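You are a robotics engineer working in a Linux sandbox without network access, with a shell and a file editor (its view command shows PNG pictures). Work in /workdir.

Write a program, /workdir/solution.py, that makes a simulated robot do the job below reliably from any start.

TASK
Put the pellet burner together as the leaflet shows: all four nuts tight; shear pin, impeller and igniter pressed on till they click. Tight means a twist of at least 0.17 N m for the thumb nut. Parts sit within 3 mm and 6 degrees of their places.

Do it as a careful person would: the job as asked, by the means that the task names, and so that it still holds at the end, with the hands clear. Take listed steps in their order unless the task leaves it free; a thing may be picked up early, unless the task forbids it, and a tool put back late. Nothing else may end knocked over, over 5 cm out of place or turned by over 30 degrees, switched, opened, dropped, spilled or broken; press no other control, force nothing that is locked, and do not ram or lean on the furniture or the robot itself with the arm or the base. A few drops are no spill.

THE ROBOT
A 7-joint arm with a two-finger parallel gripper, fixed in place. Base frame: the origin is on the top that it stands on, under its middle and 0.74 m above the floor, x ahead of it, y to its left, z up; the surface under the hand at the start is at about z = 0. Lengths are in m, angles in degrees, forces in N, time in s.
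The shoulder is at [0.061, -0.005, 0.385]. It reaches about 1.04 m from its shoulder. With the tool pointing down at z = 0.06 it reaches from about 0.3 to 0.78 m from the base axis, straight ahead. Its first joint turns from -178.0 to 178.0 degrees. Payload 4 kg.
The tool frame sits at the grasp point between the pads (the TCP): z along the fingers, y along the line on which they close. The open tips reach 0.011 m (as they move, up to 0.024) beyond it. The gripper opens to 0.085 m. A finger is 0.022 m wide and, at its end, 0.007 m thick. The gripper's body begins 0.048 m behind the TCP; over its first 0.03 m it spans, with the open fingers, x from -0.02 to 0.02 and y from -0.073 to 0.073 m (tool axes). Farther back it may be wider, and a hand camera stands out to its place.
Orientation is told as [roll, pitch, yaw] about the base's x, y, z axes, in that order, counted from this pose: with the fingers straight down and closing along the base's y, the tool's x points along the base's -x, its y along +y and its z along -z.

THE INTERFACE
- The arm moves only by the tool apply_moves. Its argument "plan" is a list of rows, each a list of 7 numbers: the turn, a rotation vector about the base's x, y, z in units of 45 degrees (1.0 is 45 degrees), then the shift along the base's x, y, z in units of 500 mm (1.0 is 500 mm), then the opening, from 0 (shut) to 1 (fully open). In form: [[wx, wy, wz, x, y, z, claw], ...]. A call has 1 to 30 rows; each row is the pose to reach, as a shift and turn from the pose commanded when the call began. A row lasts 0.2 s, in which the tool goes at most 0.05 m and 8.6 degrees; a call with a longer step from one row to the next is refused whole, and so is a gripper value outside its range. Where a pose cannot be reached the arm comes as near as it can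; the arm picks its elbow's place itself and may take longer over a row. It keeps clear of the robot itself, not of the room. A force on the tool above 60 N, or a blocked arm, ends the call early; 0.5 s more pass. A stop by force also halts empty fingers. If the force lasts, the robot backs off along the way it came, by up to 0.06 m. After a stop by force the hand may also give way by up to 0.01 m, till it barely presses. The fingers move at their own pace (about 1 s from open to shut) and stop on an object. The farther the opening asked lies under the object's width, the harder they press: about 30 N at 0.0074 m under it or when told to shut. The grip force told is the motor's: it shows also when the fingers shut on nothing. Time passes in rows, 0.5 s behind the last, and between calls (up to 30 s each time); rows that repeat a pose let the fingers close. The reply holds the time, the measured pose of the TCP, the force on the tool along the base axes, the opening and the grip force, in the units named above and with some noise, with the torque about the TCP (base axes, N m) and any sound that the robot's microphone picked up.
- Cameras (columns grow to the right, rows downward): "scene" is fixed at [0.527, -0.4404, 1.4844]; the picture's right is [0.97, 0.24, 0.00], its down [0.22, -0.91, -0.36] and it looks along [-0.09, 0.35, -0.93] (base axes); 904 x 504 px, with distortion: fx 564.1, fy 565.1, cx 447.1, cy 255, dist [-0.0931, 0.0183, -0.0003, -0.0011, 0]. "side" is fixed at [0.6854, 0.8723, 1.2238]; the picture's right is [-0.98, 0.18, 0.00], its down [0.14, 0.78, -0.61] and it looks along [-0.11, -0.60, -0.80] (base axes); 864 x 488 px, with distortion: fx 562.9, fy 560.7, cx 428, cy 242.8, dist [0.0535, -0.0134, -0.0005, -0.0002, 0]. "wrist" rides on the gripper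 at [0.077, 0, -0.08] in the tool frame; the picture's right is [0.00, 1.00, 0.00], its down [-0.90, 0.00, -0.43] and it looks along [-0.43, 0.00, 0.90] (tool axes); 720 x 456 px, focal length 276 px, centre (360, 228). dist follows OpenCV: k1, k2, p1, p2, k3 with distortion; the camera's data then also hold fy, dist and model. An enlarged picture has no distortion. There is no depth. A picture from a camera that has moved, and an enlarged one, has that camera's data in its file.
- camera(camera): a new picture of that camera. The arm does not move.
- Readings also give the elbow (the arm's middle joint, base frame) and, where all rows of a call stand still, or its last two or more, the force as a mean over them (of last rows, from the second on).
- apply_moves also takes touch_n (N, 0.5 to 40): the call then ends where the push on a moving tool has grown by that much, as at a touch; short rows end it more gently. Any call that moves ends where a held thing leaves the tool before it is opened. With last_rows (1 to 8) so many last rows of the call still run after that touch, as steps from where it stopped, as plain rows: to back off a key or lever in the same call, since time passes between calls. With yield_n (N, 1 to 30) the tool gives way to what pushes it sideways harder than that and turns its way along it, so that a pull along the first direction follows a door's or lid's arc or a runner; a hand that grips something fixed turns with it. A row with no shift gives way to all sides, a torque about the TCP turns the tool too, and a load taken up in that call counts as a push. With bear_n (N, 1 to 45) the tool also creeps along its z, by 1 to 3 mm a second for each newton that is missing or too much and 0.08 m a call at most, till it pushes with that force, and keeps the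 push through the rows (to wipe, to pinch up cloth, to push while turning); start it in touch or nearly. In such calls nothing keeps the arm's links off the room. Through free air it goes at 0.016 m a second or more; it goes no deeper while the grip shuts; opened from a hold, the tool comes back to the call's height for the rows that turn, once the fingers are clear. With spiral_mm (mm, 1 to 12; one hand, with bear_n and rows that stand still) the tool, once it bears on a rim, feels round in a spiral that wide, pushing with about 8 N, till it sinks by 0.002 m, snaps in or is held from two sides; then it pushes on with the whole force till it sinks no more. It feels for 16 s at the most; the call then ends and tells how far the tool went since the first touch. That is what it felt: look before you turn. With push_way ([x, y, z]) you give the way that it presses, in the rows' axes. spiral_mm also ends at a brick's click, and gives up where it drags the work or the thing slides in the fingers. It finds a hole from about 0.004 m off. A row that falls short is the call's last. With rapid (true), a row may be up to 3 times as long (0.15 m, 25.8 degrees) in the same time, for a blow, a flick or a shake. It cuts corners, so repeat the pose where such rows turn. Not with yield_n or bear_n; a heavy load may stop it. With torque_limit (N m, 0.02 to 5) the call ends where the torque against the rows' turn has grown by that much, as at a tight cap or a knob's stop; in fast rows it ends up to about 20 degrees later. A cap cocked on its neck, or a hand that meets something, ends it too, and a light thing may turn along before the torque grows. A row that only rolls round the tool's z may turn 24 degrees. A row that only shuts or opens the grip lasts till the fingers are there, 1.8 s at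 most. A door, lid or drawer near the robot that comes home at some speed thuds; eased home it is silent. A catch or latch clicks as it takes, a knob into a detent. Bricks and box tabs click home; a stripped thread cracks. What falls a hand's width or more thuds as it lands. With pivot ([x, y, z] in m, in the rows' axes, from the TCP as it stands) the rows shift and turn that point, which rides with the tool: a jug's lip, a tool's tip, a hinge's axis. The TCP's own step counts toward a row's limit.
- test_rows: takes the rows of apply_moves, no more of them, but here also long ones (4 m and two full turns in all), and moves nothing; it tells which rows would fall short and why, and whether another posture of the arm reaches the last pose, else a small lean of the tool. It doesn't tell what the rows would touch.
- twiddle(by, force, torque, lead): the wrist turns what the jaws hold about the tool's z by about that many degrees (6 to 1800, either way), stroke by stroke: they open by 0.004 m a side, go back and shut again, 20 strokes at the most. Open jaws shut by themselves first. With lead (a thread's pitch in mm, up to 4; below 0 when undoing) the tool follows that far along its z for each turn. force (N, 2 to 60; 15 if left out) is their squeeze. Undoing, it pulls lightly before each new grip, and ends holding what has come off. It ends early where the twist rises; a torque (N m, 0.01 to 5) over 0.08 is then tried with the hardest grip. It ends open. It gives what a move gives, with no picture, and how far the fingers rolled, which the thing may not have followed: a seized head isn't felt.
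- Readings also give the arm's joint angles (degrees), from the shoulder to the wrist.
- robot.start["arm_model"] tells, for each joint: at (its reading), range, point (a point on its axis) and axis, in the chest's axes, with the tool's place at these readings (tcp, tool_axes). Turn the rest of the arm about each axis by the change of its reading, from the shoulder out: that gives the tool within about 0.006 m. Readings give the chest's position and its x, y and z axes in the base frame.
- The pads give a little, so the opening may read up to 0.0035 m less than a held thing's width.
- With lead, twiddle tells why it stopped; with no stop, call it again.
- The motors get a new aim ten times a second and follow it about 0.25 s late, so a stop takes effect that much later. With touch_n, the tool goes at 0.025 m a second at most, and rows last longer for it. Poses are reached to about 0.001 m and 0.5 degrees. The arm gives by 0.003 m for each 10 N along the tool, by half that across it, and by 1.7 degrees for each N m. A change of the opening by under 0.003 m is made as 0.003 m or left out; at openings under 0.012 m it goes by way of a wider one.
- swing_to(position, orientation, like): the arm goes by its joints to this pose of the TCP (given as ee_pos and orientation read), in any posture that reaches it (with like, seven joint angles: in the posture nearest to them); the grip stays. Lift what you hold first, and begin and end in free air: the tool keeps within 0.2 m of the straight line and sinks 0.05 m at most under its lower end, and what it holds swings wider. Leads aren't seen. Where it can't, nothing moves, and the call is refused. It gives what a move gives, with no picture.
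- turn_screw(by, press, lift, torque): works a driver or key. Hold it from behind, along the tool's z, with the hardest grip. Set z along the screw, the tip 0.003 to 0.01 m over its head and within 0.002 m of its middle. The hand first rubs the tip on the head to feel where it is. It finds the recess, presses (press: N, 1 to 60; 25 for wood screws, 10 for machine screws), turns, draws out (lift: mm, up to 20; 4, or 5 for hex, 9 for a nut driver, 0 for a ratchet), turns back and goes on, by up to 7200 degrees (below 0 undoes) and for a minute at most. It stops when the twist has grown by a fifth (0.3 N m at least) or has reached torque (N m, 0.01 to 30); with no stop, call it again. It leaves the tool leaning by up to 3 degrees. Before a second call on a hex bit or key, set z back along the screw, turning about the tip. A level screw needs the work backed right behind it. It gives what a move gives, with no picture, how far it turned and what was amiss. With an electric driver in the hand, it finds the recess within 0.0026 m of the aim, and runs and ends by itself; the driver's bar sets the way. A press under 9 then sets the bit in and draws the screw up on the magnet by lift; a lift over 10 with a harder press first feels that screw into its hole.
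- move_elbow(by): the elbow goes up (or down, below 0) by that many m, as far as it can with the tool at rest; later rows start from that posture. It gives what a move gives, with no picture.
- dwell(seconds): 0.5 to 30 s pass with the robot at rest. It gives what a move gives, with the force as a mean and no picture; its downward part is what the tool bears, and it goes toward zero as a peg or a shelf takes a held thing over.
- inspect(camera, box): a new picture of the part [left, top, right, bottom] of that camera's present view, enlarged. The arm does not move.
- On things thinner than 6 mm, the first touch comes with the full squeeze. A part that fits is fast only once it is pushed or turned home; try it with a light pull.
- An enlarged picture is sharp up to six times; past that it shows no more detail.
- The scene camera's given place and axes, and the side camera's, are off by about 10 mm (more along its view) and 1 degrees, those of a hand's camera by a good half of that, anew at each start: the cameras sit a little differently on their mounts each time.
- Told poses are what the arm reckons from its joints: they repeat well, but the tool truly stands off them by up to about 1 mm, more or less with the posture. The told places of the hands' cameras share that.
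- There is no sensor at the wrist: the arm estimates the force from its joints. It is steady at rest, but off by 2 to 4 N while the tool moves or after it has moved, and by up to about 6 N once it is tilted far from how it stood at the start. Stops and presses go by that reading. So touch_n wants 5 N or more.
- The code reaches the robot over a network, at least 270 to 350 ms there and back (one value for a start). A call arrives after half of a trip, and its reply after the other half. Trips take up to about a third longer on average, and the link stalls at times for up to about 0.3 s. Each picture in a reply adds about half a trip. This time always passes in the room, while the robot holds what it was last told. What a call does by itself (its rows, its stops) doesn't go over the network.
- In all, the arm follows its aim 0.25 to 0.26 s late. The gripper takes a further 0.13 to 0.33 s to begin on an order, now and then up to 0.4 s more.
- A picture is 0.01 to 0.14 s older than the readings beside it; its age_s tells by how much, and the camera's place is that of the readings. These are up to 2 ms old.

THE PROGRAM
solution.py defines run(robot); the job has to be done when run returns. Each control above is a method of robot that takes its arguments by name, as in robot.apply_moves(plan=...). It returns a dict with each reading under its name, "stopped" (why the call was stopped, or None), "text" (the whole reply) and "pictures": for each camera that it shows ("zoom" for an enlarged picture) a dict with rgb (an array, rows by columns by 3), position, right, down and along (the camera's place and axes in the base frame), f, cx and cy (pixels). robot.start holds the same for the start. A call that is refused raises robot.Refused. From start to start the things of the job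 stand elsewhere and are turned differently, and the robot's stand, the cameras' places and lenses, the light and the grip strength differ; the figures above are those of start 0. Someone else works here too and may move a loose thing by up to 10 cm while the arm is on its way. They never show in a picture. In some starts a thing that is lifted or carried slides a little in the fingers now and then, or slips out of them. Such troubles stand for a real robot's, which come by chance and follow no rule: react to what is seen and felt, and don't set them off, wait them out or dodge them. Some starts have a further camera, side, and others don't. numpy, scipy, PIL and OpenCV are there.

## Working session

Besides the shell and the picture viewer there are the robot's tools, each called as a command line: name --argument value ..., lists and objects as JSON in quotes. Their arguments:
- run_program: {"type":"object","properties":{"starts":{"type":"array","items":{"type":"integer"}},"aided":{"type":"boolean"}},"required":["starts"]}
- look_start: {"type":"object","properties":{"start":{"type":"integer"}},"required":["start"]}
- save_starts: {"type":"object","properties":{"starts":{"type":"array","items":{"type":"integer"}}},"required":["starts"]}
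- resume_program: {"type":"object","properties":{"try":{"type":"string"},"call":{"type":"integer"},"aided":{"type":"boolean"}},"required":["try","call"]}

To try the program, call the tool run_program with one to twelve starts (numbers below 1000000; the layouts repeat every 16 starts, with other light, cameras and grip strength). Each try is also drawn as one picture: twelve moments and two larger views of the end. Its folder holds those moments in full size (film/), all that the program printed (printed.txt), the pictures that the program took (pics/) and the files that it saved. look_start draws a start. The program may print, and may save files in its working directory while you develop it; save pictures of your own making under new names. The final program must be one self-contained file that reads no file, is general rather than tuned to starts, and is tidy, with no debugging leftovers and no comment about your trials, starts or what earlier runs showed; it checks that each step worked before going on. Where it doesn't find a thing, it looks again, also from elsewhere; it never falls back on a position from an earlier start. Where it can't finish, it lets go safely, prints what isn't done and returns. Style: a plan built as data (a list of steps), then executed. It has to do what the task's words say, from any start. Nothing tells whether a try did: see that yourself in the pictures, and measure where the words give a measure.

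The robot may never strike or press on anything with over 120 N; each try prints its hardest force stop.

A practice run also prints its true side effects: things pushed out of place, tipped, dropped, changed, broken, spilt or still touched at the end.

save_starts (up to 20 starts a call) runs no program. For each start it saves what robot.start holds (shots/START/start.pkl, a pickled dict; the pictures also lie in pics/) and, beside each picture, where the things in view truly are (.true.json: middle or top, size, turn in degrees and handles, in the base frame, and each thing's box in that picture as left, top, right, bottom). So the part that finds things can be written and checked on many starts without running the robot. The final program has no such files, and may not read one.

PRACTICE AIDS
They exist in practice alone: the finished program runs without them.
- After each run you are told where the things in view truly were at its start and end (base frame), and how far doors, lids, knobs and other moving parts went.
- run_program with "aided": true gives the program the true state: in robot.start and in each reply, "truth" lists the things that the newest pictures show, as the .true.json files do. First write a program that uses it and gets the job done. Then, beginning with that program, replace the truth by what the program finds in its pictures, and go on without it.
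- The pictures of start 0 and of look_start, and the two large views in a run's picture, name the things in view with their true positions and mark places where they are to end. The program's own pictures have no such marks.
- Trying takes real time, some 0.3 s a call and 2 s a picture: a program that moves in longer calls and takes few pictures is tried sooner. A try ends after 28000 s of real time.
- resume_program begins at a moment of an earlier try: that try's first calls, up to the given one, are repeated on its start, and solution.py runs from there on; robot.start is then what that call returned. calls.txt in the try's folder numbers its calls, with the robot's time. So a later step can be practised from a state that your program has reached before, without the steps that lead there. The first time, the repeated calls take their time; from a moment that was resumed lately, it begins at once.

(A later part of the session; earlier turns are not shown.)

```bash
cd /workdir; cat src/e_arm.py src/g_hand.py
```

```text
# ---------------------------------------------------------------- the arm

FINGERS_DOWN = np.diag([-1.0, 1.0, -1.0])
FULL_OPENING = 0.085
WRIST_LENGTH, UPPER_ARM, FOREARM, ARM_RADIUS = 0.3095, 0.4208, 0.3144, 0.055
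NEAREST, FARTHEST = 0.244, 0.731      # from the shoulder to the wrist


class Trouble(Exception):
    """Something did not go as meant; the step is taken up anew."""


def steep(room):
    """A cost that rises as room shrinks from 1 to 0, so that plans keep some of it for what comes out differently."""
    return 8 * max(0.0, 1 - room) if room > 0 else np.inf


class Kinematics:
    """The arm with its elbow up."""

    def __init__(self, start):
        model, chest = start['arm_model'], np.array(start['chest position'])
        self.at = np.array(model['at'])
        self.points, self.axes = np.array(model['point']) + chest, unit(model['axis'])
        self.tool = pose(np.array(model['tcp']) + chest, Rotation.from_matrix(np.array(model['tool_axes']).T).as_matrix())
        self.shoulder = np.r_[self.points[0, :2], self.points[1, 2]]

    def forward(self, joints):
        """The tool's pose, and a point on each joint's axis with its direction."""
        R, t, points, axes = np.eye(3), np.zeros(3), np.zeros((7, 3)), np.zeros((7, 3))
        for j in range(7):
            points[j], axes[j] = R @ self.points[j] + t, R @ self.axes[j]
            R = R @ turn(self.axes[j] * (joints[j] - self.at[j]))
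            t = points[j] - R @ self.points[j]
        return pose(t, R) @ self.tool, points, axes

    def bearing(self, point):
        return np.degrees(np.arctan2(point[1] - self.shoulder[1], point[0] - self.shoulder[0]))

    def stretch(self, T):
        """Distance from the shoulder to the wrist."""
        return np.linalg.norm(T[:3, 3] - WRIST_LENGTH * T[:3, 2] - self.shoulder)

    def posture(self, T):
        """Joint angles for this tool pose, or for the nearest one within reach; the joints' ranges are not heeded."""
        wrist = T[:3, 3] - WRIST_LENGTH * T[:3, 2]
        a, b, d = UPPER_ARM, FOREARM, np.clip(self.stretch(T), 0.2, 0.73)
        lean = np.arccos(unit(wrist - self.shoulder)[2]) - np.arccos((a * a + d * d - b * b) / (2 * a * d))
        elbow = np.pi - np.arccos((a * a + b * b - d * d) / (2 * a * b))
        joints = np.array([self.bearing(wrist), np.degrees(lean), 0, np.degrees(elbow), 0, 0, 0])
        M = self.forward(joints)[0][:3, :3].T @ T[:3, :3]
        joints[4:] = -np.degrees([np.arctan2(-M[1, 2], -M[0, 2]), -np.arccos(np.clip(M[2, 2], -1, 1)),
                                  np.arctan2(-M[2, 1], M[2, 0])])
        return joints

    def strain(self, T):
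        """How near this tool pose takes the arm to its limits: 0 at ease, inf beyond them."""
        d = self.stretch(T)
        if not NEAREST < d < FARTHEST:
            return np.inf
        q = np.abs(self.posture(T))
        rooms = [(d - NEAREST) / 0.006, (FARTHEST - d) / 0.005, (150 - q[0]) / 3, (100 - q[4]) / 4, (q[5] - 3) / 2,
                 (113 - q[5]) / 3, (170 - q[6]) / 5]
        excess = [(0.2635 - d) / 0.01, (d - 0.697) / 0.018, (q[4] - 45) / 40, (13 - q[5]) / 6, (q[6] - 115) / 32]
        return steep(min(rooms)) + q[6] / 400 + (np.maximum(excess, 0) ** 2).sum()

    def lift_strain(self, T):
        """The strain at this pose and on the way straight up from it."""
        below = self.shoulder[2] - (T[2, 3] - WRIST_LENGTH * T[2, 2])
        return max(self.strain(T), self.strain(shifted(T, np.clip(below, 0, 0.1) * UP)))

    def way(self, A, B):
        """Tool poses from A to B as all joints turn evenly."""
        first, last = self.posture(A), self.posture(B)
        count = int(np.abs((last - first) / [3, 3, 3, 3, 8, 8, 12]).max()) + 2
        return [A, *(self.forward(joints)[0] for joints in np.linspace(first, last, count)[1:-1]), B]

    def within_reach(self, T):
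        """The pose moved in or out until the arm reaches it."""
        outward = heading(self.bearing(T[:3, 3] - WRIST_LENGTH * T[:3, 2]))
        for _ in range(40):
            d = self.stretch(T)
            T = shifted(T, outward * 0.005 * (int(d < NEAREST + 0.004) - int(d > FARTHEST - 0.004)))
        return T


def hand_pose(place, camera_side, lean=0.0):
    """The tool at place, fingers down, its camera on the side of that heading, the fingers leaning towards it."""
    return pose(place, turn([0, 0, camera_side + 180]) @ turn([0, lean, 0]) @ FINGERS_DOWN)


def between(A, B, share):
    return pose(A[:3, 3] + share * (B[:3, 3] - A[:3, 3]), turn(share * turn_of(B @ inverse(A))) @ A[:3, :3])


def strides(path, step, angle):
    """Poses along a path, evenly spaced so that no stride is longer than step or angle."""
    costs = [max(apart(A, B) / step, angle_between(A, B) / angle, 1e-6) for A, B in zip(path, path[1:])]
    ends = np.cumsum(costs)
    marks = np.linspace(0, ends[-1], int(np.ceil(ends[-1])) + 1)[1:]
    legs = np.minimum(np.searchsorted(ends, marks), len(costs) - 1)
    return [between(path[k], path[k + 1], 1 - (ends[k] - mark) / costs[k]) for k, mark in zip(legs, marks)]


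class Arm:
    """Moves and readings, in the frame of the wrist camera's told poses."""

    def __init__(self, robot):
        self.robot, self.kinematics = robot, Kinematics(robot.start)
        self.mount, self.offset, self.opening = np.eye(4), np.zeros(3), robot.start['grip_width']
        self.told = ''
        self.note(robot.start)

    def note(self, reply):
        rotation = Rotation.from_euler('xyz', reply['orientation'], degrees=True).as_matrix() @ FINGERS_DOWN
        self.aim = self.tool = pose(np.array(reply['ee_pos']) + self.offset, rotation)
        self.reply, self.stopped, self.joints = reply, reply['stopped'], np.array(reply['joint angles'])
        self.width, self.force = reply['grip_width'], np.array(reply['force'])
        self.told += reply['text'].lower()
        return reply

    def was_told(self, *words):
        """Whether a reply has held one of these words since told was last emptied."""
        return any(word in self.told for word in words)

    def call(self, control, **arguments):
        try:
            return self.note(getattr(self.robot, control)(**arguments))
        except self.robot.Refused as refusal:
            raise Trouble(f'{control} was refused: {refusal}')

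    def send(self, poses, **options):
        """One call through these poses.  The commanded pose is not told, so it is kept track of as aim."""
        share = float(np.clip(self.opening / FULL_OPENING, 0, 1))
        turns = [turn_of(T @ inverse(self.aim)) for T in poses]
        rows = [[*map(float, w / 45), *map(float, (T[:3, 3] - self.aim[:3, 3]) / 0.5), share] for w, T in zip(turns, poses)]
        self.call('apply_moves', plan=rows, **options)
        self.aimed_at(poses[-1])

    def aimed_at(self, T):
        if not self.stopped and np.linalg.norm(self.force) > 9:
            self.aim = T
        elif not self.stopped and apart(self.tool, T) < 3 * MM:
            self.aim = between(T, self.tool, 0.25)

    def follow(self, path, step=0.045, angle=8.0, **options):
        """Goes along the poses of a path; False if the move was stopped."""
        poses = strides([self.aim, *path], step, angle)
        while poses:
            turned = [angle_between(self.aim, T) > 160 for T in poses[:30]]
            count = turned.index(True) if any(turned) else len(turned)
            self.send(poses[:count], **options)
            if self.stopped:
                return False
            poses = strides([self.aim, *poses[count:]], step * 1.05, angle * 1.05) if poses[count:] else []
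        return True

    def go(self, path, **options):
        if not self.follow(path, **options):
            raise Trouble(f'a move was stopped: {self.stopped}')

    def swing(self, T):
        """Goes by the joints, into the posture with the elbow up."""
        angles = Rotation.from_matrix(T[:3, :3] @ FINGERS_DOWN).as_euler('xyz', degrees=True)
        try:
            self.note(self.robot.swing_to(position=(T[:3, 3] - self.offset).tolist(), orientation=angles.tolist(),
                                          like=self.kinematics.posture(T).tolist()))
        except self.robot.Refused:
            self.follow(self.kinematics.way(self.aim, T)[1:])
        if self.stopped:
            raise Trouble(f'a swing was stopped: {self.stopped}')

    def grip(self, opening):
        self.opening = opening
        self.send([self.aim])

    def view(self, picture):
        view = View(picture, self.mount, self.width)
        change = 0.3 * (view.tool[:3, 3] - self.tool[:3, 3])
        self.offset, self.tool, self.aim = self.offset + change, shifted(self.tool, change), shifted(self.aim, change)
        return view

    def enlarged(self, low, high):
        return self.robot.inspect(camera='wrist', box=[float(v) for v in (*low, *high)])['pictures']['zoom']

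    def look(self, points=None, margin=0.0):
        """A wrist picture, enlarged round the given points if there are any."""
        if points is not None:
            camera = Camera(self.tool @ WRIST_CAMERA, self.mount, self.width)
            uv, room = camera.project(points), margin / np.maximum(camera.local(points)[:, 2:], 0.02) * WRIST_F
            low, high = np.clip((uv - room).min(0), 0, WRIST_SIZE), np.clip((uv + room).max(0), 0, WRIST_SIZE)
            half = WRIST_SIZE / min(5.0, (WRIST_SIZE / np.maximum(high - low, 1)).min()) / 2
            if half[0] < 0.43 * WRIST_SIZE[0]:
                middle = np.clip((low + high) / 2, half, WRIST_SIZE - half)
                return self.view(self.enlarged(middle - half, middle + half))
        return self.view(self.robot.camera(camera='wrist')['pictures']['wrist'])

    def panorama(self):
        """The whole wrist picture at twice its size, put together from four enlargements."""
        half = WRIST_SIZE / 2
        tiles = [[self.enlarged(half * (x, y), half * (x + 1, y + 1)) for x in (0, 1)] for y in (0, 1)]
        return self.view({**tiles[0][0], 'rgb': np.vstack([np.hstack([tile['rgb'] for tile in row]) for row in tiles])})
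# ---------------------------------------------------------------- moving among the things

LOOSE_HEIGHT = 0.105     # no loose thing is taller
TRAVEL_ROOM = 0.02
SNAG = 16.0              # N by which a lift may grow heavier


def raised(T, height):
    return shifted(T, max(0.0, height - T[2, 3]) * UP)


class Hand(Arm):
    """The arm with the bench round it and the thing that it carries (load, at in_hand in the tool's frame)."""

    def __init__(self, robot):
        self.bench = self.load = self.in_hand = self.load_width = None
        super().__init__(robot)

    def note(self, reply):
        super().note(reply)
        if self.load:
            self.load.pose = self.tool @ self.in_hand
        return reply

    def holds(self):
        return self.reply['grip_force'] > 5 and -5 * MM < self.width - self.load_width < 9 * MM

    def hold(self):
        return Hold(None, inverse(self.in_hand), self.load_width)

    def room(self, tool):
        """How far the arm, the hand and its load stay from everything else with the tool there."""
        bench, load = self.bench, self.load
        gaps = [bench.hand_gap(tool, self.width, [load], TRAVEL_ROOM), bench.arm_gap(tool)]
        if load:
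            gaps.append(gap(bounds(load.kind.model), tool @ self.in_hand, bench.obstacles([load]), TRAVEL_ROOM))
        return min(gaps)

    def hang(self, tool):
        """How far the hand and its load reach below the tool point."""
        points = (hand_boxes(self.width) * MM)[:, CORNER_PICKS].reshape(-1, 3)
        if self.load:
            points = np.vstack([points, apply(self.in_hand, self.load.kind.model.corners)])
        return -(points @ tool[2, :3]).min()

    def route(self, goal):
        """The lowest way that passes over everything: poses to rise through, to swing through and to come down through."""
        kinematics, routes = self.kinematics, []
        heights = LOOSE_HEIGHT + max(self.hang(self.aim), self.hang(goal)) + np.array([0, 0.03, 0.06, 0.09, 0.13, 0.17, 0.22, 0.28])
        for outward, height in itertools.product((0, -0.12, 0.1, -0.25), heights):
            tops = [kinematics.within_reach(raised(T, height)) for T in (self.aim, goal)]
            ends = [kinematics.within_reach(shifted(T, outward * heading(kinematics.bearing(T[:3, 3])))) for T in tops]
            way = kinematics.way(*ends)
            aside = [T for top, end in zip(tops, ends) if outward for T in strides([end, top], 0.03, 90)]
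            least = min(map(self.room, way + aside))
            if outward or min(T[2, 3] - self.hang(T) for T in way) < LOOSE_HEIGHT - 0.015:
                least = min(least, TRAVEL_ROOM / 2)
            legs = int(abs(kinematics.posture(way[-1])[0] - kinematics.posture(way[0])[0]) / 65) + 1
            swings = [way[k] for k in np.linspace(0, len(way) - 1, legs + 1).astype(int)[1:]]
            routes.append((least, [tops[0], ends[0]], swings, tops[1]))
            if least >= (TRAVEL_ROOM / 2 if outward else TRAVEL_ROOM):
                break
        least, *legs = max(routes, key=lambda route: route[0])
        if least < 2 * MM:
            raise Trouble('there is no free way')
        return legs

    def travel(self, goal, **options):
        """Goes up, over and down to the goal; the options hold for the way down."""
        if np.linalg.norm((goal - self.aim)[:2, 3]) > 0.02 or angle_between(goal, self.aim) > 12:
            rise, swings, top = self.route(goal)
            if apart(rise[-1], self.aim) > 2 * MM:
                self.go([raised(self.aim, min(rise[0][2, 3], self.aim[2, 3] + 0.06)), *rise])
            for T in swings:
                self.swing(T)
            if apart(self.aim, goal) > 0.04:
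                self.go([top, raised(goal, min(top[2, 3], goal[2, 3] + 0.035))])
        self.go([goal], **options)

    def lift_off(self):
        """Lifts the load clear of where it lies; from under the robot's plate it is drawn out sideways.
        False if it is caught on something."""
        if self.room(self.aim) >= TRAVEL_ROOM:
            return True
        rises, model = [z * UP for z in np.arange(0.008, 0.11, 0.015)], self.load.kind.model
        path = [shifted(self.aim, rises[3])]

        def room(aside):
            poses = [shifted(self.aim, aside + rise) for rise in rises]
            reached = np.isfinite(self.kinematics.strain(poses[0]))
            return min(map(self.room, poses[1:])) + self.room(poses[0]) + self.room(between(self.aim, poses[0], 0.6)) + reached

        if min(gap(bounds(model), shifted(self.load.pose, rise), [(BASE, np.eye(4))], 0.01) for rise in rises) < 5 * MM:
            aside = max((length * heading(angle) for length in (0.03, 0.06) for angle in range(0, 360, 30)), key=room)
            path = [shifted(self.aim, shift) for shift in (rises[0], rises[0] + aside, rises[3] + aside)]
        return self.follow(path, step=0.005, touch_n=SNAG)

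    def settle(self, T):
        """Takes out what the tool stands beside T."""
        for _ in range(3):
            miss = (T[:3, 3] - self.tool[:3, 3]) * [1, 1, 0]
            if np.linalg.norm(miss) > 0.4 * MM:
                self.go([shifted(self.aim, 0.55 * miss)])

    def viewpoint(self, place, distance, attempt=0):
        """A free tool pose whose camera looks at place from about that far; each attempt is from another side."""
        options, bearing = [], self.kinematics.bearing(place)
        for side, lean, extra in itertools.product(range(-90, 91, 30), (25.5, 12, 0, 40), (0, 0.06, 0.13)):
            T = hand_pose([0, 0, 0], bearing + side, lean)
            camera = T @ WRIST_CAMERA
            wanted = shifted(T, place - (distance + extra) * camera[:3, 2] - camera[:3, 3])
            T = self.kinematics.within_reach(raised(wanted, LOOSE_HEIGHT + 0.03))
            cost = abs(side - (0, 60, -60)[attempt % 3]) / 90 + abs(lean - 25.5) / 30 + (extra + apart(T, wanted)) / 0.05
            options.append((cost + self.kinematics.strain(T), T))
        best = cheapest(options, lambda T: (0 if self.room(T) >= TRAVEL_ROOM else np.inf, None))
        if best is None:
            raise Trouble('there is nowhere to look from')
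        return best[1]
```

```bash
cd /workdir; cat src/f_bench.py
```

```text
# ---------------------------------------------------------------- what is where, and what the arm would touch

@dataclass(eq=False)
class Thing:
    kind: Kind
    pose: np.ndarray
    score: float = 1.0
    seated: np.ndarray = None      # its pose on the chassis once it is fitted

    @property
    def body(self):
        return self.kind.model, self.pose

    @property
    def middle(self):
        return apply(self.pose, self.kind.model.middle)

    @property
    def corners(self):
        return apply(self.pose, self.kind.model.wire)


CORNER_PICKS = np.array(list(itertools.product((0, 1), (2, 3), (4, 5))))


def gap(boxes, frame, bodies, most):
    """The least distance, up to most, from boxes (rows of x0, x1, y0, y1, z0, z1 in frame) to (model, pose) pairs."""
    low, high = boxes[:, 0::2], boxes[:, 1::2]
    outer_low, outer_high = low.min(0) - most, high.max(0) + most
    corners, back = boxes[:, CORNER_PICKS].reshape(-1, 3), inverse(frame)
    for model, T in bodies:
        M = back @ T
        middle = apply(M, model.middle)
        if np.linalg.norm(middle - np.clip(middle, outer_low, outer_high)) > model.radius:
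            continue
        most = min(most, model.distance(apply(inverse(M), corners)).min())
        points = apply(M, model.wire)
        points = points[np.all((points > outer_low) & (points < outer_high), axis=1)][:, None]
        if len(points):
            over = np.maximum(low - points, points - high)
            most = min(most, (np.linalg.norm(np.maximum(over, 0), axis=2) + np.minimum(over.max(2), 0)).min())
    return most


def bounds(model):
    return np.stack([model.wire.min(0), model.wire.max(0)], 1).reshape(1, 6)


class Bench:
    def __init__(self, kinematics, chassis):
        self.kinematics, self.chassis, self.leaflet, self.things = kinematics, chassis, None, []

    def named(self, name, fitted=False):
        return [thing for thing in self.things if thing.kind.name == name and (thing.seated is not None) == fitted]

    @property
    def table(self):
        return shifted(self.chassis, -self.chassis[2, 3] * UP)

    def loose(self):
        return [thing for thing in self.things if thing.seated is None]

    def place_chassis(self, T):
        self.chassis = T
        for thing in self.things:
            if thing.seated is not None:
                thing.pose = T @ thing.seated

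    def furniture(self):
        return [(CHASSIS, self.chassis), (BASE, np.eye(4))] + [(LEAFLET, self.leaflet)] * (self.leaflet is not None)

    def bodies(self, but=()):
        return self.furniture() + [thing.body for thing in self.things if thing not in but]

    def obstacles(self, but=()):
        handles = [(MUG_HANDLE, mug.pose) for mug in self.named('mug')]
        return self.bodies(but) + handles + [(ROOM, self.table)]

    def spots(self, step):
        """Places on the table within the arm's reach."""
        spots = apply(self.table, grid(0.64, 0.43, 0, step=step) + [0, 0.012, 0])
        return spots[np.linalg.norm(spots - self.kinematics.shoulder, axis=1) < 1.08]

    def hand_gap(self, tool, opening, but=(), most=0.008):
        return gap(hand_boxes(opening) * MM, tool, self.obstacles(but), most)

    def arm_gap(self, tool):
        """How far the upper arm and the forearm stay from what is tall."""
        joints = self.kinematics.forward(self.kinematics.posture(tool))[1]
        points = dotted(joints[[1, 3]], joints[[3, 5]], 0.02)
        tall = [(ROOM, self.table), (MAST, np.eye(4))] + self.furniture()[2:]
        return min(model.distance(apply(inverse(T), points)).min() for model, T in tall) - ARM_RADIUS


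# ---------------------------------------------------------------- choosing a hold

LEANS = np.unique(np.outer([1, -1], [0, 2, 5, 8, 12, 16, *range(20, 60, 5), *range(60, 181, 10)]))
PAD_HALF_WIDTH = 11.0
STROKE_PLAY = 0.009  # by which the fingers open between two strokes on a nut
STROKE_STEP = 15     # degrees between the poses of a stroke
STEEPEST = 0.56      # cosine of the farthest that the fingers may lean from straight down


@dataclass
class Hold:
    """The tool's pose in a part's frame before and after the pads shut, and the width of the part there."""
    coming: np.ndarray
    tool: np.ndarray
    width: float
    cost: float = 0.0


def tool_tilt(T):
    return 180 - tilt_of(T)


def pad_place(grip, lean, height, down):
    """How far aside and how deep (mm) the pads go, their tips above the ground and the part's lowest free place."""
    aside, sine, cosine = np.array([0, -4, 4, -7, 7, -9, 9]), np.sin(np.radians(lean)), np.cos(np.radians(lean))
    needed = grip.span * abs(sine)
    depth = height - PAD_HALF_WIDTH * abs(down[0]) + aside * down[0] - abs(down[1]) * (grip.width / 2 + 12)
    depth = np.minimum(depth / down[2], max(grip.depth, needed))
    if abs(lean) <= 45 or grip.span:
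        corner = PAD_HALF_WIDTH * abs(sine) + aside * sine
        depth = np.minimum(depth, (max(grip.depth, needed) - corner) / max(abs(cosine), 0.1))
        depth[depth * abs(cosine) + corner < needed - 1] = 0
    best = np.argmax(np.minimum(depth, 5) + 0.2 * depth - 0.25 * abs(aside))
    return aside[best], depth[best]


def possible_holds(thing, rolled):
    """The holds that come square on to the thing, or those that come rolled."""
    ground, holds = thing.corners[:, 2].min(), []
    for grip in thing.kind.grips:
        rolls = [roll for roll in range(-grip.roll, grip.roll + 1, 6) if bool(roll) == rolled]
        for frame, side, slide, roll in itertools.product(grip.frames, grip.headings, grip.slides, rolls):
            centre, leaning = (grip.centre + slide * heading(side + 90)) * MM, turn(roll * heading(side + 90))
            upward = (thing.pose @ frame)[2, :3] @ leaning
            height = (apply(thing.pose @ frame, centre)[2] - ground) / MM - 1.9
            for lean in LEANS[abs(LEANS) <= grip.lean] if abs(upward @ heading(side)) < 0.75 else ():
                square_on = hand_pose(centre, side + 90, lean)[:3, :3]
                down = -upward @ square_on
                aside, depth = pad_place(grip, lean, height, down) if down[2] > STEEPEST else (0, 0)
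                if depth > 0.8:
                    reach = pose([-aside * MM, 0, depth * MM - tip_reach(grip.width * MM)])
                    coming, tool = (frame @ pose(centre, R) @ reach for R in (leaning @ square_on, square_on))
                    cost = (min(abs(lean), 180 - abs(lean)) + tool_tilt(thing.pose @ coming)) / 24 + abs(roll) / 6
                    holds.append(Hold(coming, tool, grip.width * MM, grip.cost + cost + abs(slide) / 25))
    return holds


def backed(tool, distance):
    return shifted(tool, -distance * tool[:3, 2])


def hover_over(thing, tool):
    """The tool drawn back along its fingers until it has the thing in full view."""
    reach = (thing.corners - tool[:3, 3]) @ tool[:3, 2]
    return backed(tool, max(0.06, 0.045 - reach.min()))


def pick_cost(bench, thing, hold, margin=0.8 * MM):
    """What speaks against taking the thing with this hold, and the opening to come with."""
    tool = thing.pose @ hold.coming
    hover = hover_over(thing, tool)
    cost = max(map(bench.kinematics.lift_strain, (tool, hover)))
    if np.isfinite(cost) and bench.arm_gap(tool) > 0.01:
        if gap(hand_boxes(hold.width + 3 * MM) * MM, thing.pose @ hold.tool, [thing.body], MM) < margin - MM:
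            return np.inf, None
        for extra, play in enumerate((7, 4.5, 2.5, 1.2)):
            opening = min(hold.width + 2 * (play + angle_between(hold.coming, hold.tool) * hold.width * 5) * MM, FULL_OPENING)
            least = bench.hand_gap(tool, opening, [thing])
            if least > margin and gap(hand_boxes(opening) * MM, tool, [thing.body], MM) > margin - 0.3 * MM:
                way = min(bench.hand_gap(between(tool, hover, share), opening, [thing]) for share in (0.25, 0.5, 0.75, 1))
                if way > margin + max(3.2 - 1.5 * extra, 0) * MM:
                    return cost + (0, 0.7, 2.5, 8)[extra] + max(0, 5 - way / MM) / 4, opening
    return np.inf, None


def set_cost(bench, thing, tool, width):
    """What speaks against letting go of the thing with the tool there, and the opening for it."""
    kinematics, coming = bench.kinematics, [shifted(tool, height * UP) for height in (0, 0.012, 0.03, 0.06)]
    cost = max(kinematics.lift_strain(tool), kinematics.strain(backed(tool, 0.045)), kinematics.strain(coming[-1]))
    if np.isinf(cost) or bench.arm_gap(tool) < 0.01:
        return np.inf, None
    down, best = min(bench.hand_gap(T, width, [thing]) for T in coming), (np.inf, None)
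    for extra, play in enumerate((5, 2.5) if down > -MM else ()):
        if cost + 0.7 * extra < best[0]:
            opening = min(width + 2 * play * MM, FULL_OPENING)
            least = min(down, *(bench.hand_gap(backed(tool, back), opening, [thing]) for back in (0, 0.015, 0.04))) / MM
            total = cost + 0.7 * extra + max(0, 4 - least) ** 2 / 7 + steep((least + 1) / 2)
            best = (total, opening) if total < best[0] else best
    return best


def cheapest(options, further_cost, best=None):
    """Of (cost, option) pairs, the (cost, option, detail) that is cheapest with its further cost, unless best is."""
    for cost, option in sorted(options, key=lambda pair: pair[0]):
        if best and cost >= best[0]:
            break
        more, detail = further_cost(option)
        if cost + more < (best[0] if best else np.inf):
            best = (cost + more, option, detail)
    return best


def best_rest(kind, hold):
    """How a part that is held so is best let go on the table, to lie as nearly upright as can be; and the cost of that."""
    hand = apply(hold.tool, (hand_boxes(hold.width + 0.01) * MM)[:, CORNER_PICKS].reshape(-1, 3))
    options = []
    for rest in kind.rests:
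        T = min((rest @ alike for alike in kind.alike), key=lambda T: tool_tilt(T @ hold.tool))
        short = max(0.0, tool_tilt(T @ hold.tool) - 50)
        T = pose(rotation=turn(short * unit(np.cross(UP, (T @ hold.tool)[:3, 2])))) @ T
        T = shifted(T, -apply(T, kind.model.middle) * [1, 1, 0] - apply(T, kind.model.wire)[:, 2].min() * UP)
        fall = max(0.0, 1.0 - apply(T, hand)[:, 2].min() / MM)
        if short < (42 if 45 < tilt_of(rest) < 135 else 3) and fall < 8:
            cost = tilt_of(rest) / 5 + tool_tilt(T @ hold.tool) / 12 + short / 4 + fall
            options.append((cost, shifted(T, fall * MM * UP), short + fall < 1))
    return min(options, key=lambda option: option[0], default=(np.inf, None, False))


def crowding(bench, thing, spots):
    """What speaks against having the thing at each of these spots of the table."""
    others = bench.obstacles([thing])[:-1]
    free = np.min([other.distance(apply(inverse(T), spots + 0.004 * UP)) for other, T in others], 0)
    edge = np.min([0.65, 0.42] - np.abs(apply(inverse(bench.chassis), spots)[:, :2]), axis=1)
    radius = np.linalg.norm((spots - bench.kinematics.shoulder)[:, :2], axis=1)
    return np.abs(radius - 0.48) / 0.15 + np.maximum(thing.kind.model.radius + 0.07 - np.minimum(free, edge - 0.04), 0) / 0.02


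def free_round(bench, thing, T):
    """How far the thing, at pose T, would be from everything but the table."""
    return gap(bounds(thing.kind.model), shifted(T, 2 * MM * UP), bench.obstacles([thing])[:-1], 0.02)


def parking_place(bench, thing, hold, rest, next_holds):
    """A pose like rest on the table, clear of everything and in easy reach, from where the thing can be taken with one
    of the next holds, if there are any; and the opening to let go with."""
    spots = bench.spots(0.03)
    costs = crowding(bench, thing, spots) + np.linalg.norm(spots - thing.middle, axis=1)
    options = [(costs[k], pose(spots[k], yaw=yaw) @ rest) for k in np.argsort(costs)[:80:2] for yaw in range(0, 360, 30)]

    def cost_of(T):
        cost, opening = set_cost(bench, thing, T @ hold.tool, hold.width)
        if np.isinf(cost) or free_round(bench, thing, T) < 0.015:
            return np.inf, None
        thing.pose = T
        taken = any(pick_cost(bench, thing, other)[0] < 2 for other in next_holds)
        return cost + 5 * (bool(next_holds) and not taken), opening

    best = cheapest(options, cost_of)
    if best is None:
        raise Trouble(f'there is no room to lay the {thing.kind.name} down')
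    return best[1:]


# ---------------------------------------------------------------- working with the finger tips

def fingertip_poses(bench, point):
    """Poses of the shut hand with the lowest edge of its tips at the point, and what speaks against each."""
    bearing = bench.kinematics.bearing(point)
    for side, lean in itertools.product(range(-120, 121, 30), (0, -6, -12, -20, -30, 12, 25)):
        tool = hand_pose(point, bearing + side, lean) @ pose([np.sign(lean) * PAD_HALF_WIDTH * MM, 0, -tip_reach(0)])
        yield abs(lean) / 10 + bench.kinematics.lift_strain(tool), tool


def best_push(bench, thing):
    """The tool's pose at the start of a push that takes the thing to a freer place, and the shift of that push."""
    options, low = [], thing.corners[:, 2].min()
    for angle, length in itertools.product(range(0, 360, 20), (0.035, 0.07)):
        way = heading(angle)
        gaps = [free_round(bench, thing, shifted(thing.pose, share * length * way)) for share in (0.35, 0.7, 1)]
        if min(gaps) > 0 and gaps[-1] > 5 * MM:
            behind = thing.middle + (((thing.corners - thing.middle) @ way).min() - 0.018) * way
            crowded = crowding(bench, thing, (thing.middle + length * way)[None] * [1, 1, 0])[0]
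            for cost, tool in fingertip_poses(bench, np.r_[behind[:2], low + 4 * MM]):
                options.append((crowded + cost / 2, (tool, (length + 0.006) * way)))

    def cost_of(option):
        tool, shift = option
        coming = min(bench.hand_gap(backed(tool, distance), 0) for distance in (0, 0.02, 0.04, 0.08))
        clear = coming > 2 * MM and min(bench.hand_gap(shifted(tool, share * shift), 0, [thing]) for share in (0.5, 1)) > 2 * MM
        return bench.kinematics.strain(shifted(tool, shift)) if clear and bench.arm_gap(tool) > 0.01 else np.inf, None

    best = cheapest(options, cost_of)
    if best is None:
        raise Trouble(f'the {thing.kind.name} can be neither held nor pushed')
    return best[1]


def best_stroke(bench, nut):
    """The poses of the tool along the longest clockwise stroke that it can give the nut."""
    grip = nut.kind.grips[0]
    head, best = apply(nut.pose, np.array(grip.centre) * MM), (0, None)
    for lean, side in itertools.product(range(0, 30, 4), (0, -30, 30, -60, 60)):
        reach = pose([0, 0, 6 * MM - tip_reach(grip.width * MM)])
        arc = [hand_pose(head, bench.kinematics.bearing(head) + side + angle, -lean) @ reach
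               for angle in range(75, -76, -STROKE_STEP)]
        if 10 - lean / 4 > best[0]:
            free = [max(map(bench.kinematics.strain, (T, backed(T, 0.03)))) < 2.5
                    and bench.hand_gap(shifted(T, -7 * MM * UP), grip.width * MM + STROKE_PLAY, [nut]) > 2 * MM for T in arc]
            for good, run in itertools.groupby(zip(free, arc), key=lambda pair: pair[0]):
                poses = [T for _, T in run]
                if good and len(poses) > 2 and len(poses) - 1 - lean / 4 > best[0]:
                    best = (len(poses) - 1 - lean / 4, poses[:len(poses) - 1 + len(poses) % 2])
    if best[1] is None:
        raise Trouble('there is no room to turn the nut')
    return best[1]
```

```bash
cd /workdir; cat src/h_scout.py src/j_plan.py
```

```text
# ---------------------------------------------------------------- looking

SURE, LIKELY, POSSIBLE = 0.8, 0.62, 0.3      # scores of a match
STATION_HEIGHT = 0.48


def overlap(one, other):
    """Whether two things would take up the same room."""
    if np.linalg.norm(one.middle - other.middle) > one.kind.model.radius + other.kind.model.radius:
        return False
    if {one.kind.name, other.kind.name} in ({'auger', 'rest'}, {'stand', 'pin'}, {'stand', 'igniter'}):
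        return False
    outlines = [cv2.convexHull(np.float32(thing.corners[:, :2] / MM)) for thing in (one, other)]
    return cv2.intersectConvexConvex(*outlines)[0] > 0.3 * min(map(cv2.contourArea, outlines))


def variants(kind, T):
    """The turns that a thing may have which was found at pose T: one on its side is easily mistaken end for end."""
    centre = apply(T, np.array(kind.balance or (0, 0, 0)) * MM)
    if kind.rolls:
        return [turned(T @ pose(rotation=turn([roll, 0, 0])), yaw * UP, centre) for roll in range(0, 360, 45) for yaw in range(-9, 10, 3)]
    yaws = range(0, 360, 6) if 20 < tilt_of(T) < 160 else (0, -4, 4, -8, 8) if kind.period else (0,)
    return [turned(T, yaw * UP, centre) for yaw in yaws]


def screwed(kind, T):
    """All poses of the auger on the line of pose T, either way round, but for a shift along it."""
    centre = pose(np.array(kind.balance) * MM)
    return [T @ centre @ pose(rotation=turn([roll, 0, 0])) @ pose(yaw=flip) @ inverse(centre)
            for flip in (0, 180) for roll in range(0, 360, 10)]


class Scout:
    """Finds the chassis and the things round it, and keeps their poses true."""

    def __init__(self, hand):
        self.hand, self.kinematics = hand, hand.kinematics
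        self.bench, self.leads, self.stations, self.in_stand = None, [], [], set(IN_STAND)

    def station(self, bearing, radius, lean=25.5):
        return hand_pose(self.kinematics.shoulder * [1, 1, 0] + radius * heading(bearing) + STATION_HEIGHT * UP, bearing, lean)

    def set_up(self):
        """Finds the chassis, and from several pictures of it how the camera sits on its mount."""
        hand, first = self.hand, self.kinematics.bearing(self.hand.tool[:3, 3])
        inward = -35 if first > 0 else 35
        for T in [self.station(first + k * inward, *spot) for spot in ((0.36, 16), (0.46, 25.5)) for k in (0, 1, 2)]:
            hand.swing(T)
            hand.go([T])
            view = hand.look()
            chassis, score = find_chassis(view)
            if score > 0.48:
                self.bench = hand.bench = Bench(self.kinematics, pose([*chassis[:2, 3], DECK * MM], yaw=yaw_of(chassis)))
                if self.calibrate([view]):
                    return
        raise Trouble('the chassis was not found')

    def calibrate(self, views):
        hand, guess = self.hand, self.bench.chassis
        bearing = self.kinematics.bearing(guess[:3, 3])
        fits = [fit_chassis(views[0], guess, 0.028)]
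        for side, height in ((-100, 0.27), (0, 0.2), (100, 0.22), (50, 0.3), (-50, 0.22), (0, 0.32)):
            hand.travel(self.kinematics.within_reach(hand_pose([*guess[:2, 3], height], bearing + side)))
            view = hand.look()
            T = fit_chassis(view, guess, 0.028)
            hit, seen = match(CHASSIS, T, [view])
            if hit > 0.5 and seen > 0.55:
                views, fits = views + [view], fits + [T]
            if len(views) == 4:
                self.bench.chassis, hand.mount = calibrate(views, fits)
                return True
        return False

    def missing(self):
        counts = {kind: kind.count - sum(thing.kind is kind for thing in self.bench.things) for kind in KINDS.values()}
        return [kind for kind, count in counts.items() if count > 0 and kind.name not in self.in_stand]

    def model_of(self, kind):
        return filled_stand(self.in_stand) if kind.name == 'stand' else kind.model

    def next_stations(self):
        """Places to look from, not used before, that together show the whole table."""
        bench, spots = self.bench, self.bench.spots(0.04) + 0.015 * UP
        spots = spots[np.min([model.distance(apply(inverse(T), spots)) for model, T in bench.furniture()], 0) > 0.015]
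        options = []
        for bearing, radius, lean in itertools.product(range(-120, 121, 10), (0.3, 0.42, 0.55), (25.5, 10)):
            T = self.station(bearing, radius, lean)
            fresh = all(apart(T, used) > 0.07 for used in self.stations)
            at_ease = np.isfinite(self.kinematics.strain(T)) and self.kinematics.posture(T)[1] > -12
            if fresh and at_ease and self.hand.room(T) >= TRAVEL_ROOM:
                camera = Camera(T @ WRIST_CAMERA, self.hand.mount, FULL_OPENING)
                near = np.linalg.norm((spots - camera.eye)[:, :2], axis=1) < 0.42
                options.append((T, near & camera.inside(camera.project(spots), 25) & camera.sees(spots, bench.furniture())))
        chosen, unseen = [], np.ones(len(spots), bool)
        while options and len(chosen) < 5:
            T, shown = max(options, key=lambda option: (option[1] & unseen).sum())
            if (shown & unseen).sum() < 8:
                break
            chosen.append(T)
            unseen &= ~shown
        self.stations += chosen
        return sorted(chosen, key=lambda T: self.kinematics.bearing(T[:3, 3]))

    def note_leads(self, view, centre, reach, fallen):
        """Notes where in the view, within reach of centre, each missing thing may lie; if it may have fallen,
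        then also on its side or on the chassis."""
        bench, others = self.bench, self.bench.bodies()

        def shown(spots, cover):
            spots = spots[view.inside(view.project(spots), 5)]
            return spots[~mask_at(view.covered(cover + [view.fingers]), view.project(spots + 0.015 * UP))]

        spots = shown(bench.spots(0.004), others)
        if len(spots) < 100:
            return
        masks = colour_masks(view, spots[::len(spots) // 500 + 1])
        if fallen:
            spots = np.vstack([spots, shown(apply(bench.chassis, grid(0.18, 0.097, 0, step=0.004)), others[1:])])
        spots = spots[np.linalg.norm((spots - centre)[:, :2], axis=1) < reach]
        for kind in self.missing():
            rests = [shifted(kind.rests[0], 3 * MM * UP)] if kind.rolls else kind.rests if fallen else kind.rests[:1]
            for rest in rests:
                found = search(kind, self.model_of(kind), rest, view, masks, spots, others)
                self.leads += [Thing(kind, T, score - tilt_of(rest) / 2000) for score, T in found if score > POSSIBLE]

    def follow_leads(self):
        """Takes the best leads for true; a doubtful one only after a closer look."""
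        leads, self.leads, refuted = sorted(self.leads, key=lambda lead: -lead.score), [], []
        for lead in leads:
            doubts = [other for other in refuted if other.kind is lead.kind]
            if lead.kind not in self.missing() or any(overlap(lead, other) for other in self.bench.things + doubts):
                continue
            if lead.score < SURE and lead.kind.name in ('rest', 'mug'):
                if lead.score > LIKELY:
                    self.admit(lead)
            elif lead.score >= SURE or (len(doubts) < 3 and self.visit(lead)):
                self.admit(lead)
            else:
                refuted.append(lead)

    def admit(self, thing):
        self.bench.things.append(thing)
        if thing.kind.name == 'stand':
            self.bench.things += [Thing(KINDS[name], thing.pose @ IN_STAND[name]) for name in sorted(self.in_stand)]

    def visit(self, thing, attempt=0):
        self.hand.travel(self.hand.viewpoint(thing.middle, 0.26, attempt))
        return self.refit(thing, self.hand.look(thing.corners, 0.02), 8 * MM) > LIKELY

    def resting_poses(self, thing, eye):
        """The poses, near its present one and on the same line of sight, in which a thing can lie at rest."""
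        if thing.kind.name in self.in_stand:
            yield thing.pose
        elif not thing.kind.rolls:
            on_chassis = CHASSIS.distance((apply(inverse(self.bench.chassis), thing.middle) * [1, 1, 0])[None])[0] <= MM
            for rest in thing.kind.rests:
                up = max((thing.pose[:3, :3] @ (rest @ alike)[2, :3] for alike in thing.kind.alike), key=lambda up: up[2])
                angle, sight = np.degrees(np.arccos(min(up[2], 1))), thing.middle - eye
                if angle < 30:
                    T = turned(thing.pose, angle * unit(np.cross(up, UP)), thing.middle)
                    yield shifted(T, sight * (on_chassis * DECK * MM - apply(T, thing.kind.model.wire)[:, 2].min()) / sight[2])

    def best_fit(self, kind, guesses, shifts, stray, view, others):
        """The best (score, pose) that comes of the guesses, each moved by one of the shifts."""
        model, trials, fits = self.model_of(kind), [], []
        for T in guesses:
            scores = scan(model, T, shifts, view, 1.2 * MM, model.radius / 20, others)
            trials.append((scores.max(), shifted(T, shifts[scores.argmax()])))
        for _, T in sorted(trials, key=lambda trial: -trial[0])[:len(trials) // 8 + 1][:8]:
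            T = refine(model, T, [view], stray, (3, 2, 1.5, 1, 1), others, turn(yaw_of(T) * UP))
            hit, seen = match(model, T, [view], others)
            sunk = max(0.0, -2 - apply(T, model.wire)[:, 2].min() / MM)
            fits.append((hit / kind.usual * min(1, seen / 0.5) - sunk / 12, T))
        return max(fits, key=lambda fit: fit[0])

    def fit_near(self, thing, view, reach):
        """The best (score, pose) of a lying thing within reach of its present pose."""
        kind, shifts = thing.kind, grid(reach, reach, 0, step=1.5 * MM)
        others = self.bench.furniture() if kind.name == 'stand' else self.bench.bodies([thing])
        resting, free = spread(3, 3, 0.4, 0.4, 0.4, 4), spread(3, 3, 2, 4 + 8 * kind.rolls, 4, 4)
        fits = [self.best_fit(kind, variants(kind, T), shifts, resting, view, others) for T in self.resting_poses(thing, view.eye)]
        score, T = max(fits, key=lambda fit: fit[0], default=(-np.inf, None))
        if score < SURE and kind.grips:
            fit = self.best_fit(kind, variants(kind, thing.pose), shifts, free, view, others)
            score, T = fit if fit[0] > score + 0.1 else (score, T)
        if kind.rolls:
            along = grid(0.04, 0, 0, step=0.5 * MM) @ T[:3, :3].T
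            score, T = max((score, T), self.best_fit(kind, screwed(kind, T), along, free, view, others), key=lambda fit: fit[0])
        return score, T

    def refit(self, thing, view, reach):
        """Fits a lying thing anew within about reach of its pose, and tells how well it matches."""
        score, T = self.fit_near(thing, view, reach)
        if score < SURE:
            score, T = max((score, T), self.fit_near(thing, view, 2 * reach), key=lambda fit: fit[0])
        thing.score, thing.pose = score, T if score > LIKELY else thing.pose
        return score

    def needed(self):
        return [kind for kind in self.missing() if kind.name not in ('rest', 'mug')]

    def survey(self, fallen=False):
        """Looks over the whole table, from new places each time, until all parts are found."""
        self.stations = []
        for attempt in range(3):
            views = []
            for T in self.next_stations():
                with contextlib.suppress(Trouble):
                    self.hand.travel(T)
                    views.append(self.hand.panorama())
            if self.bench.leaflet is None and views:
                self.bench.leaflet = find_leaflet(self.bench.chassis, views)
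            while views:
                self.note_leads(views[-1], views.pop().eye, 0.55, fallen or attempt == 2)
            self.follow_leads()
            if not self.needed():
                return
        raise Trouble('not found: ' + ', '.join(kind.name for kind in self.needed()))

    def forget(self, thing):
        """Gives a thing up for lost, with the stand and all in it if it is one of these."""
        names = self.in_stand | {'stand'}
        lost = [other for other in self.bench.things if other.kind.name in names] if thing.kind.name in names else [thing]
        self.bench.things = [other for other in self.bench.things if other not in lost]

    def look_round(self, place):
        """Finds anew what is missing or has been moved: round this place first, then everywhere."""
        place = place * [1, 1, 0]
        for attempt in range(2):
            self.hand.travel(self.hand.viewpoint(place, 0.36, attempt))
            view = self.hand.panorama()
            for thing in self.bench.loose():
                near = np.linalg.norm((thing.middle - place)[:2]) < 0.22 and thing.kind.name not in self.in_stand
                shown = view.sees(thing.corners, self.bench.bodies([thing])).mean() > 0.8
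                if near and shown and self.refit(thing, view, 4 * MM) < LIKELY:
                    self.forget(thing)
            self.note_leads(view, place, 0.3, True)
            self.leads += [Thing(KINDS[name], stand.pose @ T, POSSIBLE)
                           for stand in self.bench.named('stand') for name, T in IN_STAND.items()]
            self.follow_leads()
            if not self.needed():
                return
        self.survey(True)

    def find_again(self, thing):
        name = thing.kind.name
        if name in self.in_stand:
            self.in_stand.remove(name)
            if not self.visit(self.bench.named('stand')[0]):
                self.in_stand.add(name)
        self.forget(thing)
        self.look_round(thing.middle)

    def follow_up(self, thing):
        """Finds out from here how a thing lies that has just been let go or pushed, and looks for it if it is gone."""
        if self.refit(thing, self.hand.look(thing.corners, 0.02), 12 * MM) < LIKELY:
            self.find_again(thing)
# ---------------------------------------------------------------- the plan

@dataclass
class Step:
    part: str
    seat: np.ndarray        # on the host, or else on the chassis
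    entry: float            # mm over the seat at which the part first meets something
    host: str = None
    guide: str = None       # a part whose hole it passes on its way to the seat
    covers: tuple = ()      # the parts that it keeps in their places
    fasten: str = None      # the method of Fitter that makes it fast
    tight: float = 0.0      # mm over the seat at which it may stand until then
    drops: tuple = (0,)     # mm over the seat at which it may be let go
    push: float = TOUCH     # N with which it is lowered into the seat


PLAN = [
    Step('fan', at_mm(*FAN_AT, 0), 46),
    Step('pot', at_mm(*POT_AT, -45), 45),
    Step('guard', at_mm(*FAN_AT, 25), 21, covers=('fan',)),
    *(Step('nut', at_mm(*at, 33), 13, covers=('guard',), fasten='screw_down', tight=6.5) for at in FAN_STUDS),
    *(Step('nut', at_mm(*at, 3), 14.2, covers=('pot',), fasten='screw_down', tight=6.5) for at in POT_STUDS),
    Step('bearing', at_mm(-63.7, AXIS, 0), 7),
    Step('motor', at_mm(-145.6, AXIS, 0), 16.1),
    Step('auger', at_mm(43.1, 0, 18.4), 17, 'motor', covers=('bearing', 'motor'), drops=(0, 4, 6, 8, 10, 12, 14)),
    Step('pin', at_mm(43.1, 0, 6.5), 17.8, 'motor', 'auger', covers=('auger',), fasten='press_home', tight=6.5, push=9),
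    Step('impeller', at_mm(0, 6, 62.5), 12.1, 'motor', fasten='press_home', tight=3),
    Step('cover', at_mm(12, AXIS, 0), 32),
    Step('igniter', at_mm(*IGNITER_AT, -48), 48, fasten='press_home', tight=8),
    Step('spreader', at_mm(0, 0, 50.8), 8.5, 'pot'),
    Step('funnel', at_mm(-34.2, 0, 39), 8, 'cover', covers=('cover',)),
]
ATTEMPTS = 14


def left_to_do(fitters):
    return [fitter for fitter in fitters if not fitter.fitted]


def review(fitters):
    """Reopens the steps whose parts nothing keeps in place, as these may have been knocked since."""
    done = [fitter for fitter in fitters if fitter.fitted]
    covered = {part for fitter in done for part in fitter.step.covers}
    for fitter in done:
        if not fitter.step.fasten and fitter.step.part not in covered:
            fitter.reopen()


def carry_out(hand, fitters):
    while left_to_do(fitters):
        fitter = left_to_do(fitters)[0]
        try:
            if hand.load and not hand.holds():
                fitter.free_hand()
                review(fitters)
            else:
                fitter.fit()
        except Trouble as trouble:
            print(f'{fitter.step.part}: {trouble}')
            fitter.troubles += 1
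            if fitter.troubles >= ATTEMPTS:
                raise Trouble(f'the {fitter.step.part} could not be fitted')


def withdraw(hand, fitter):
    """Lays down what is held and takes the hand up and clear."""
    with contextlib.suppress(Trouble):
        if hand.load and hand.holds():
            fitter.free_hand()
    with contextlib.suppress(Trouble):
        if hand.load and hand.holds():
            fitter.sink(hand.load.corners[:, 2].min() / MM + 3)
    with contextlib.suppress(Trouble):
        if hand.load:
            fitter.let_go(min(hand.load_width + 0.01, FULL_OPENING))
        hand.go([raised(hand.aim, hand.aim[2, 3] + 0.06), hand.kinematics.within_reach(raised(hand.aim, 0.3))])


def run(robot):
    hand = Hand(robot)
    scout = Scout(hand)
    fitters = [Fitter(scout, step) for step in PLAN]
    try:
        scout.set_up()
        scout.survey()
        carry_out(hand, fitters)
        review(fitters)
        carry_out(hand, fitters)
        print('The burner is put together.')
    except Trouble as trouble:
        print(f'Stopped, as {trouble}. Not fitted: {", ".join(fitter.step.part for fitter in left_to_do(fitters))}.')
    withdraw(hand, (left_to_do(fitters) or fitters)[0])
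```

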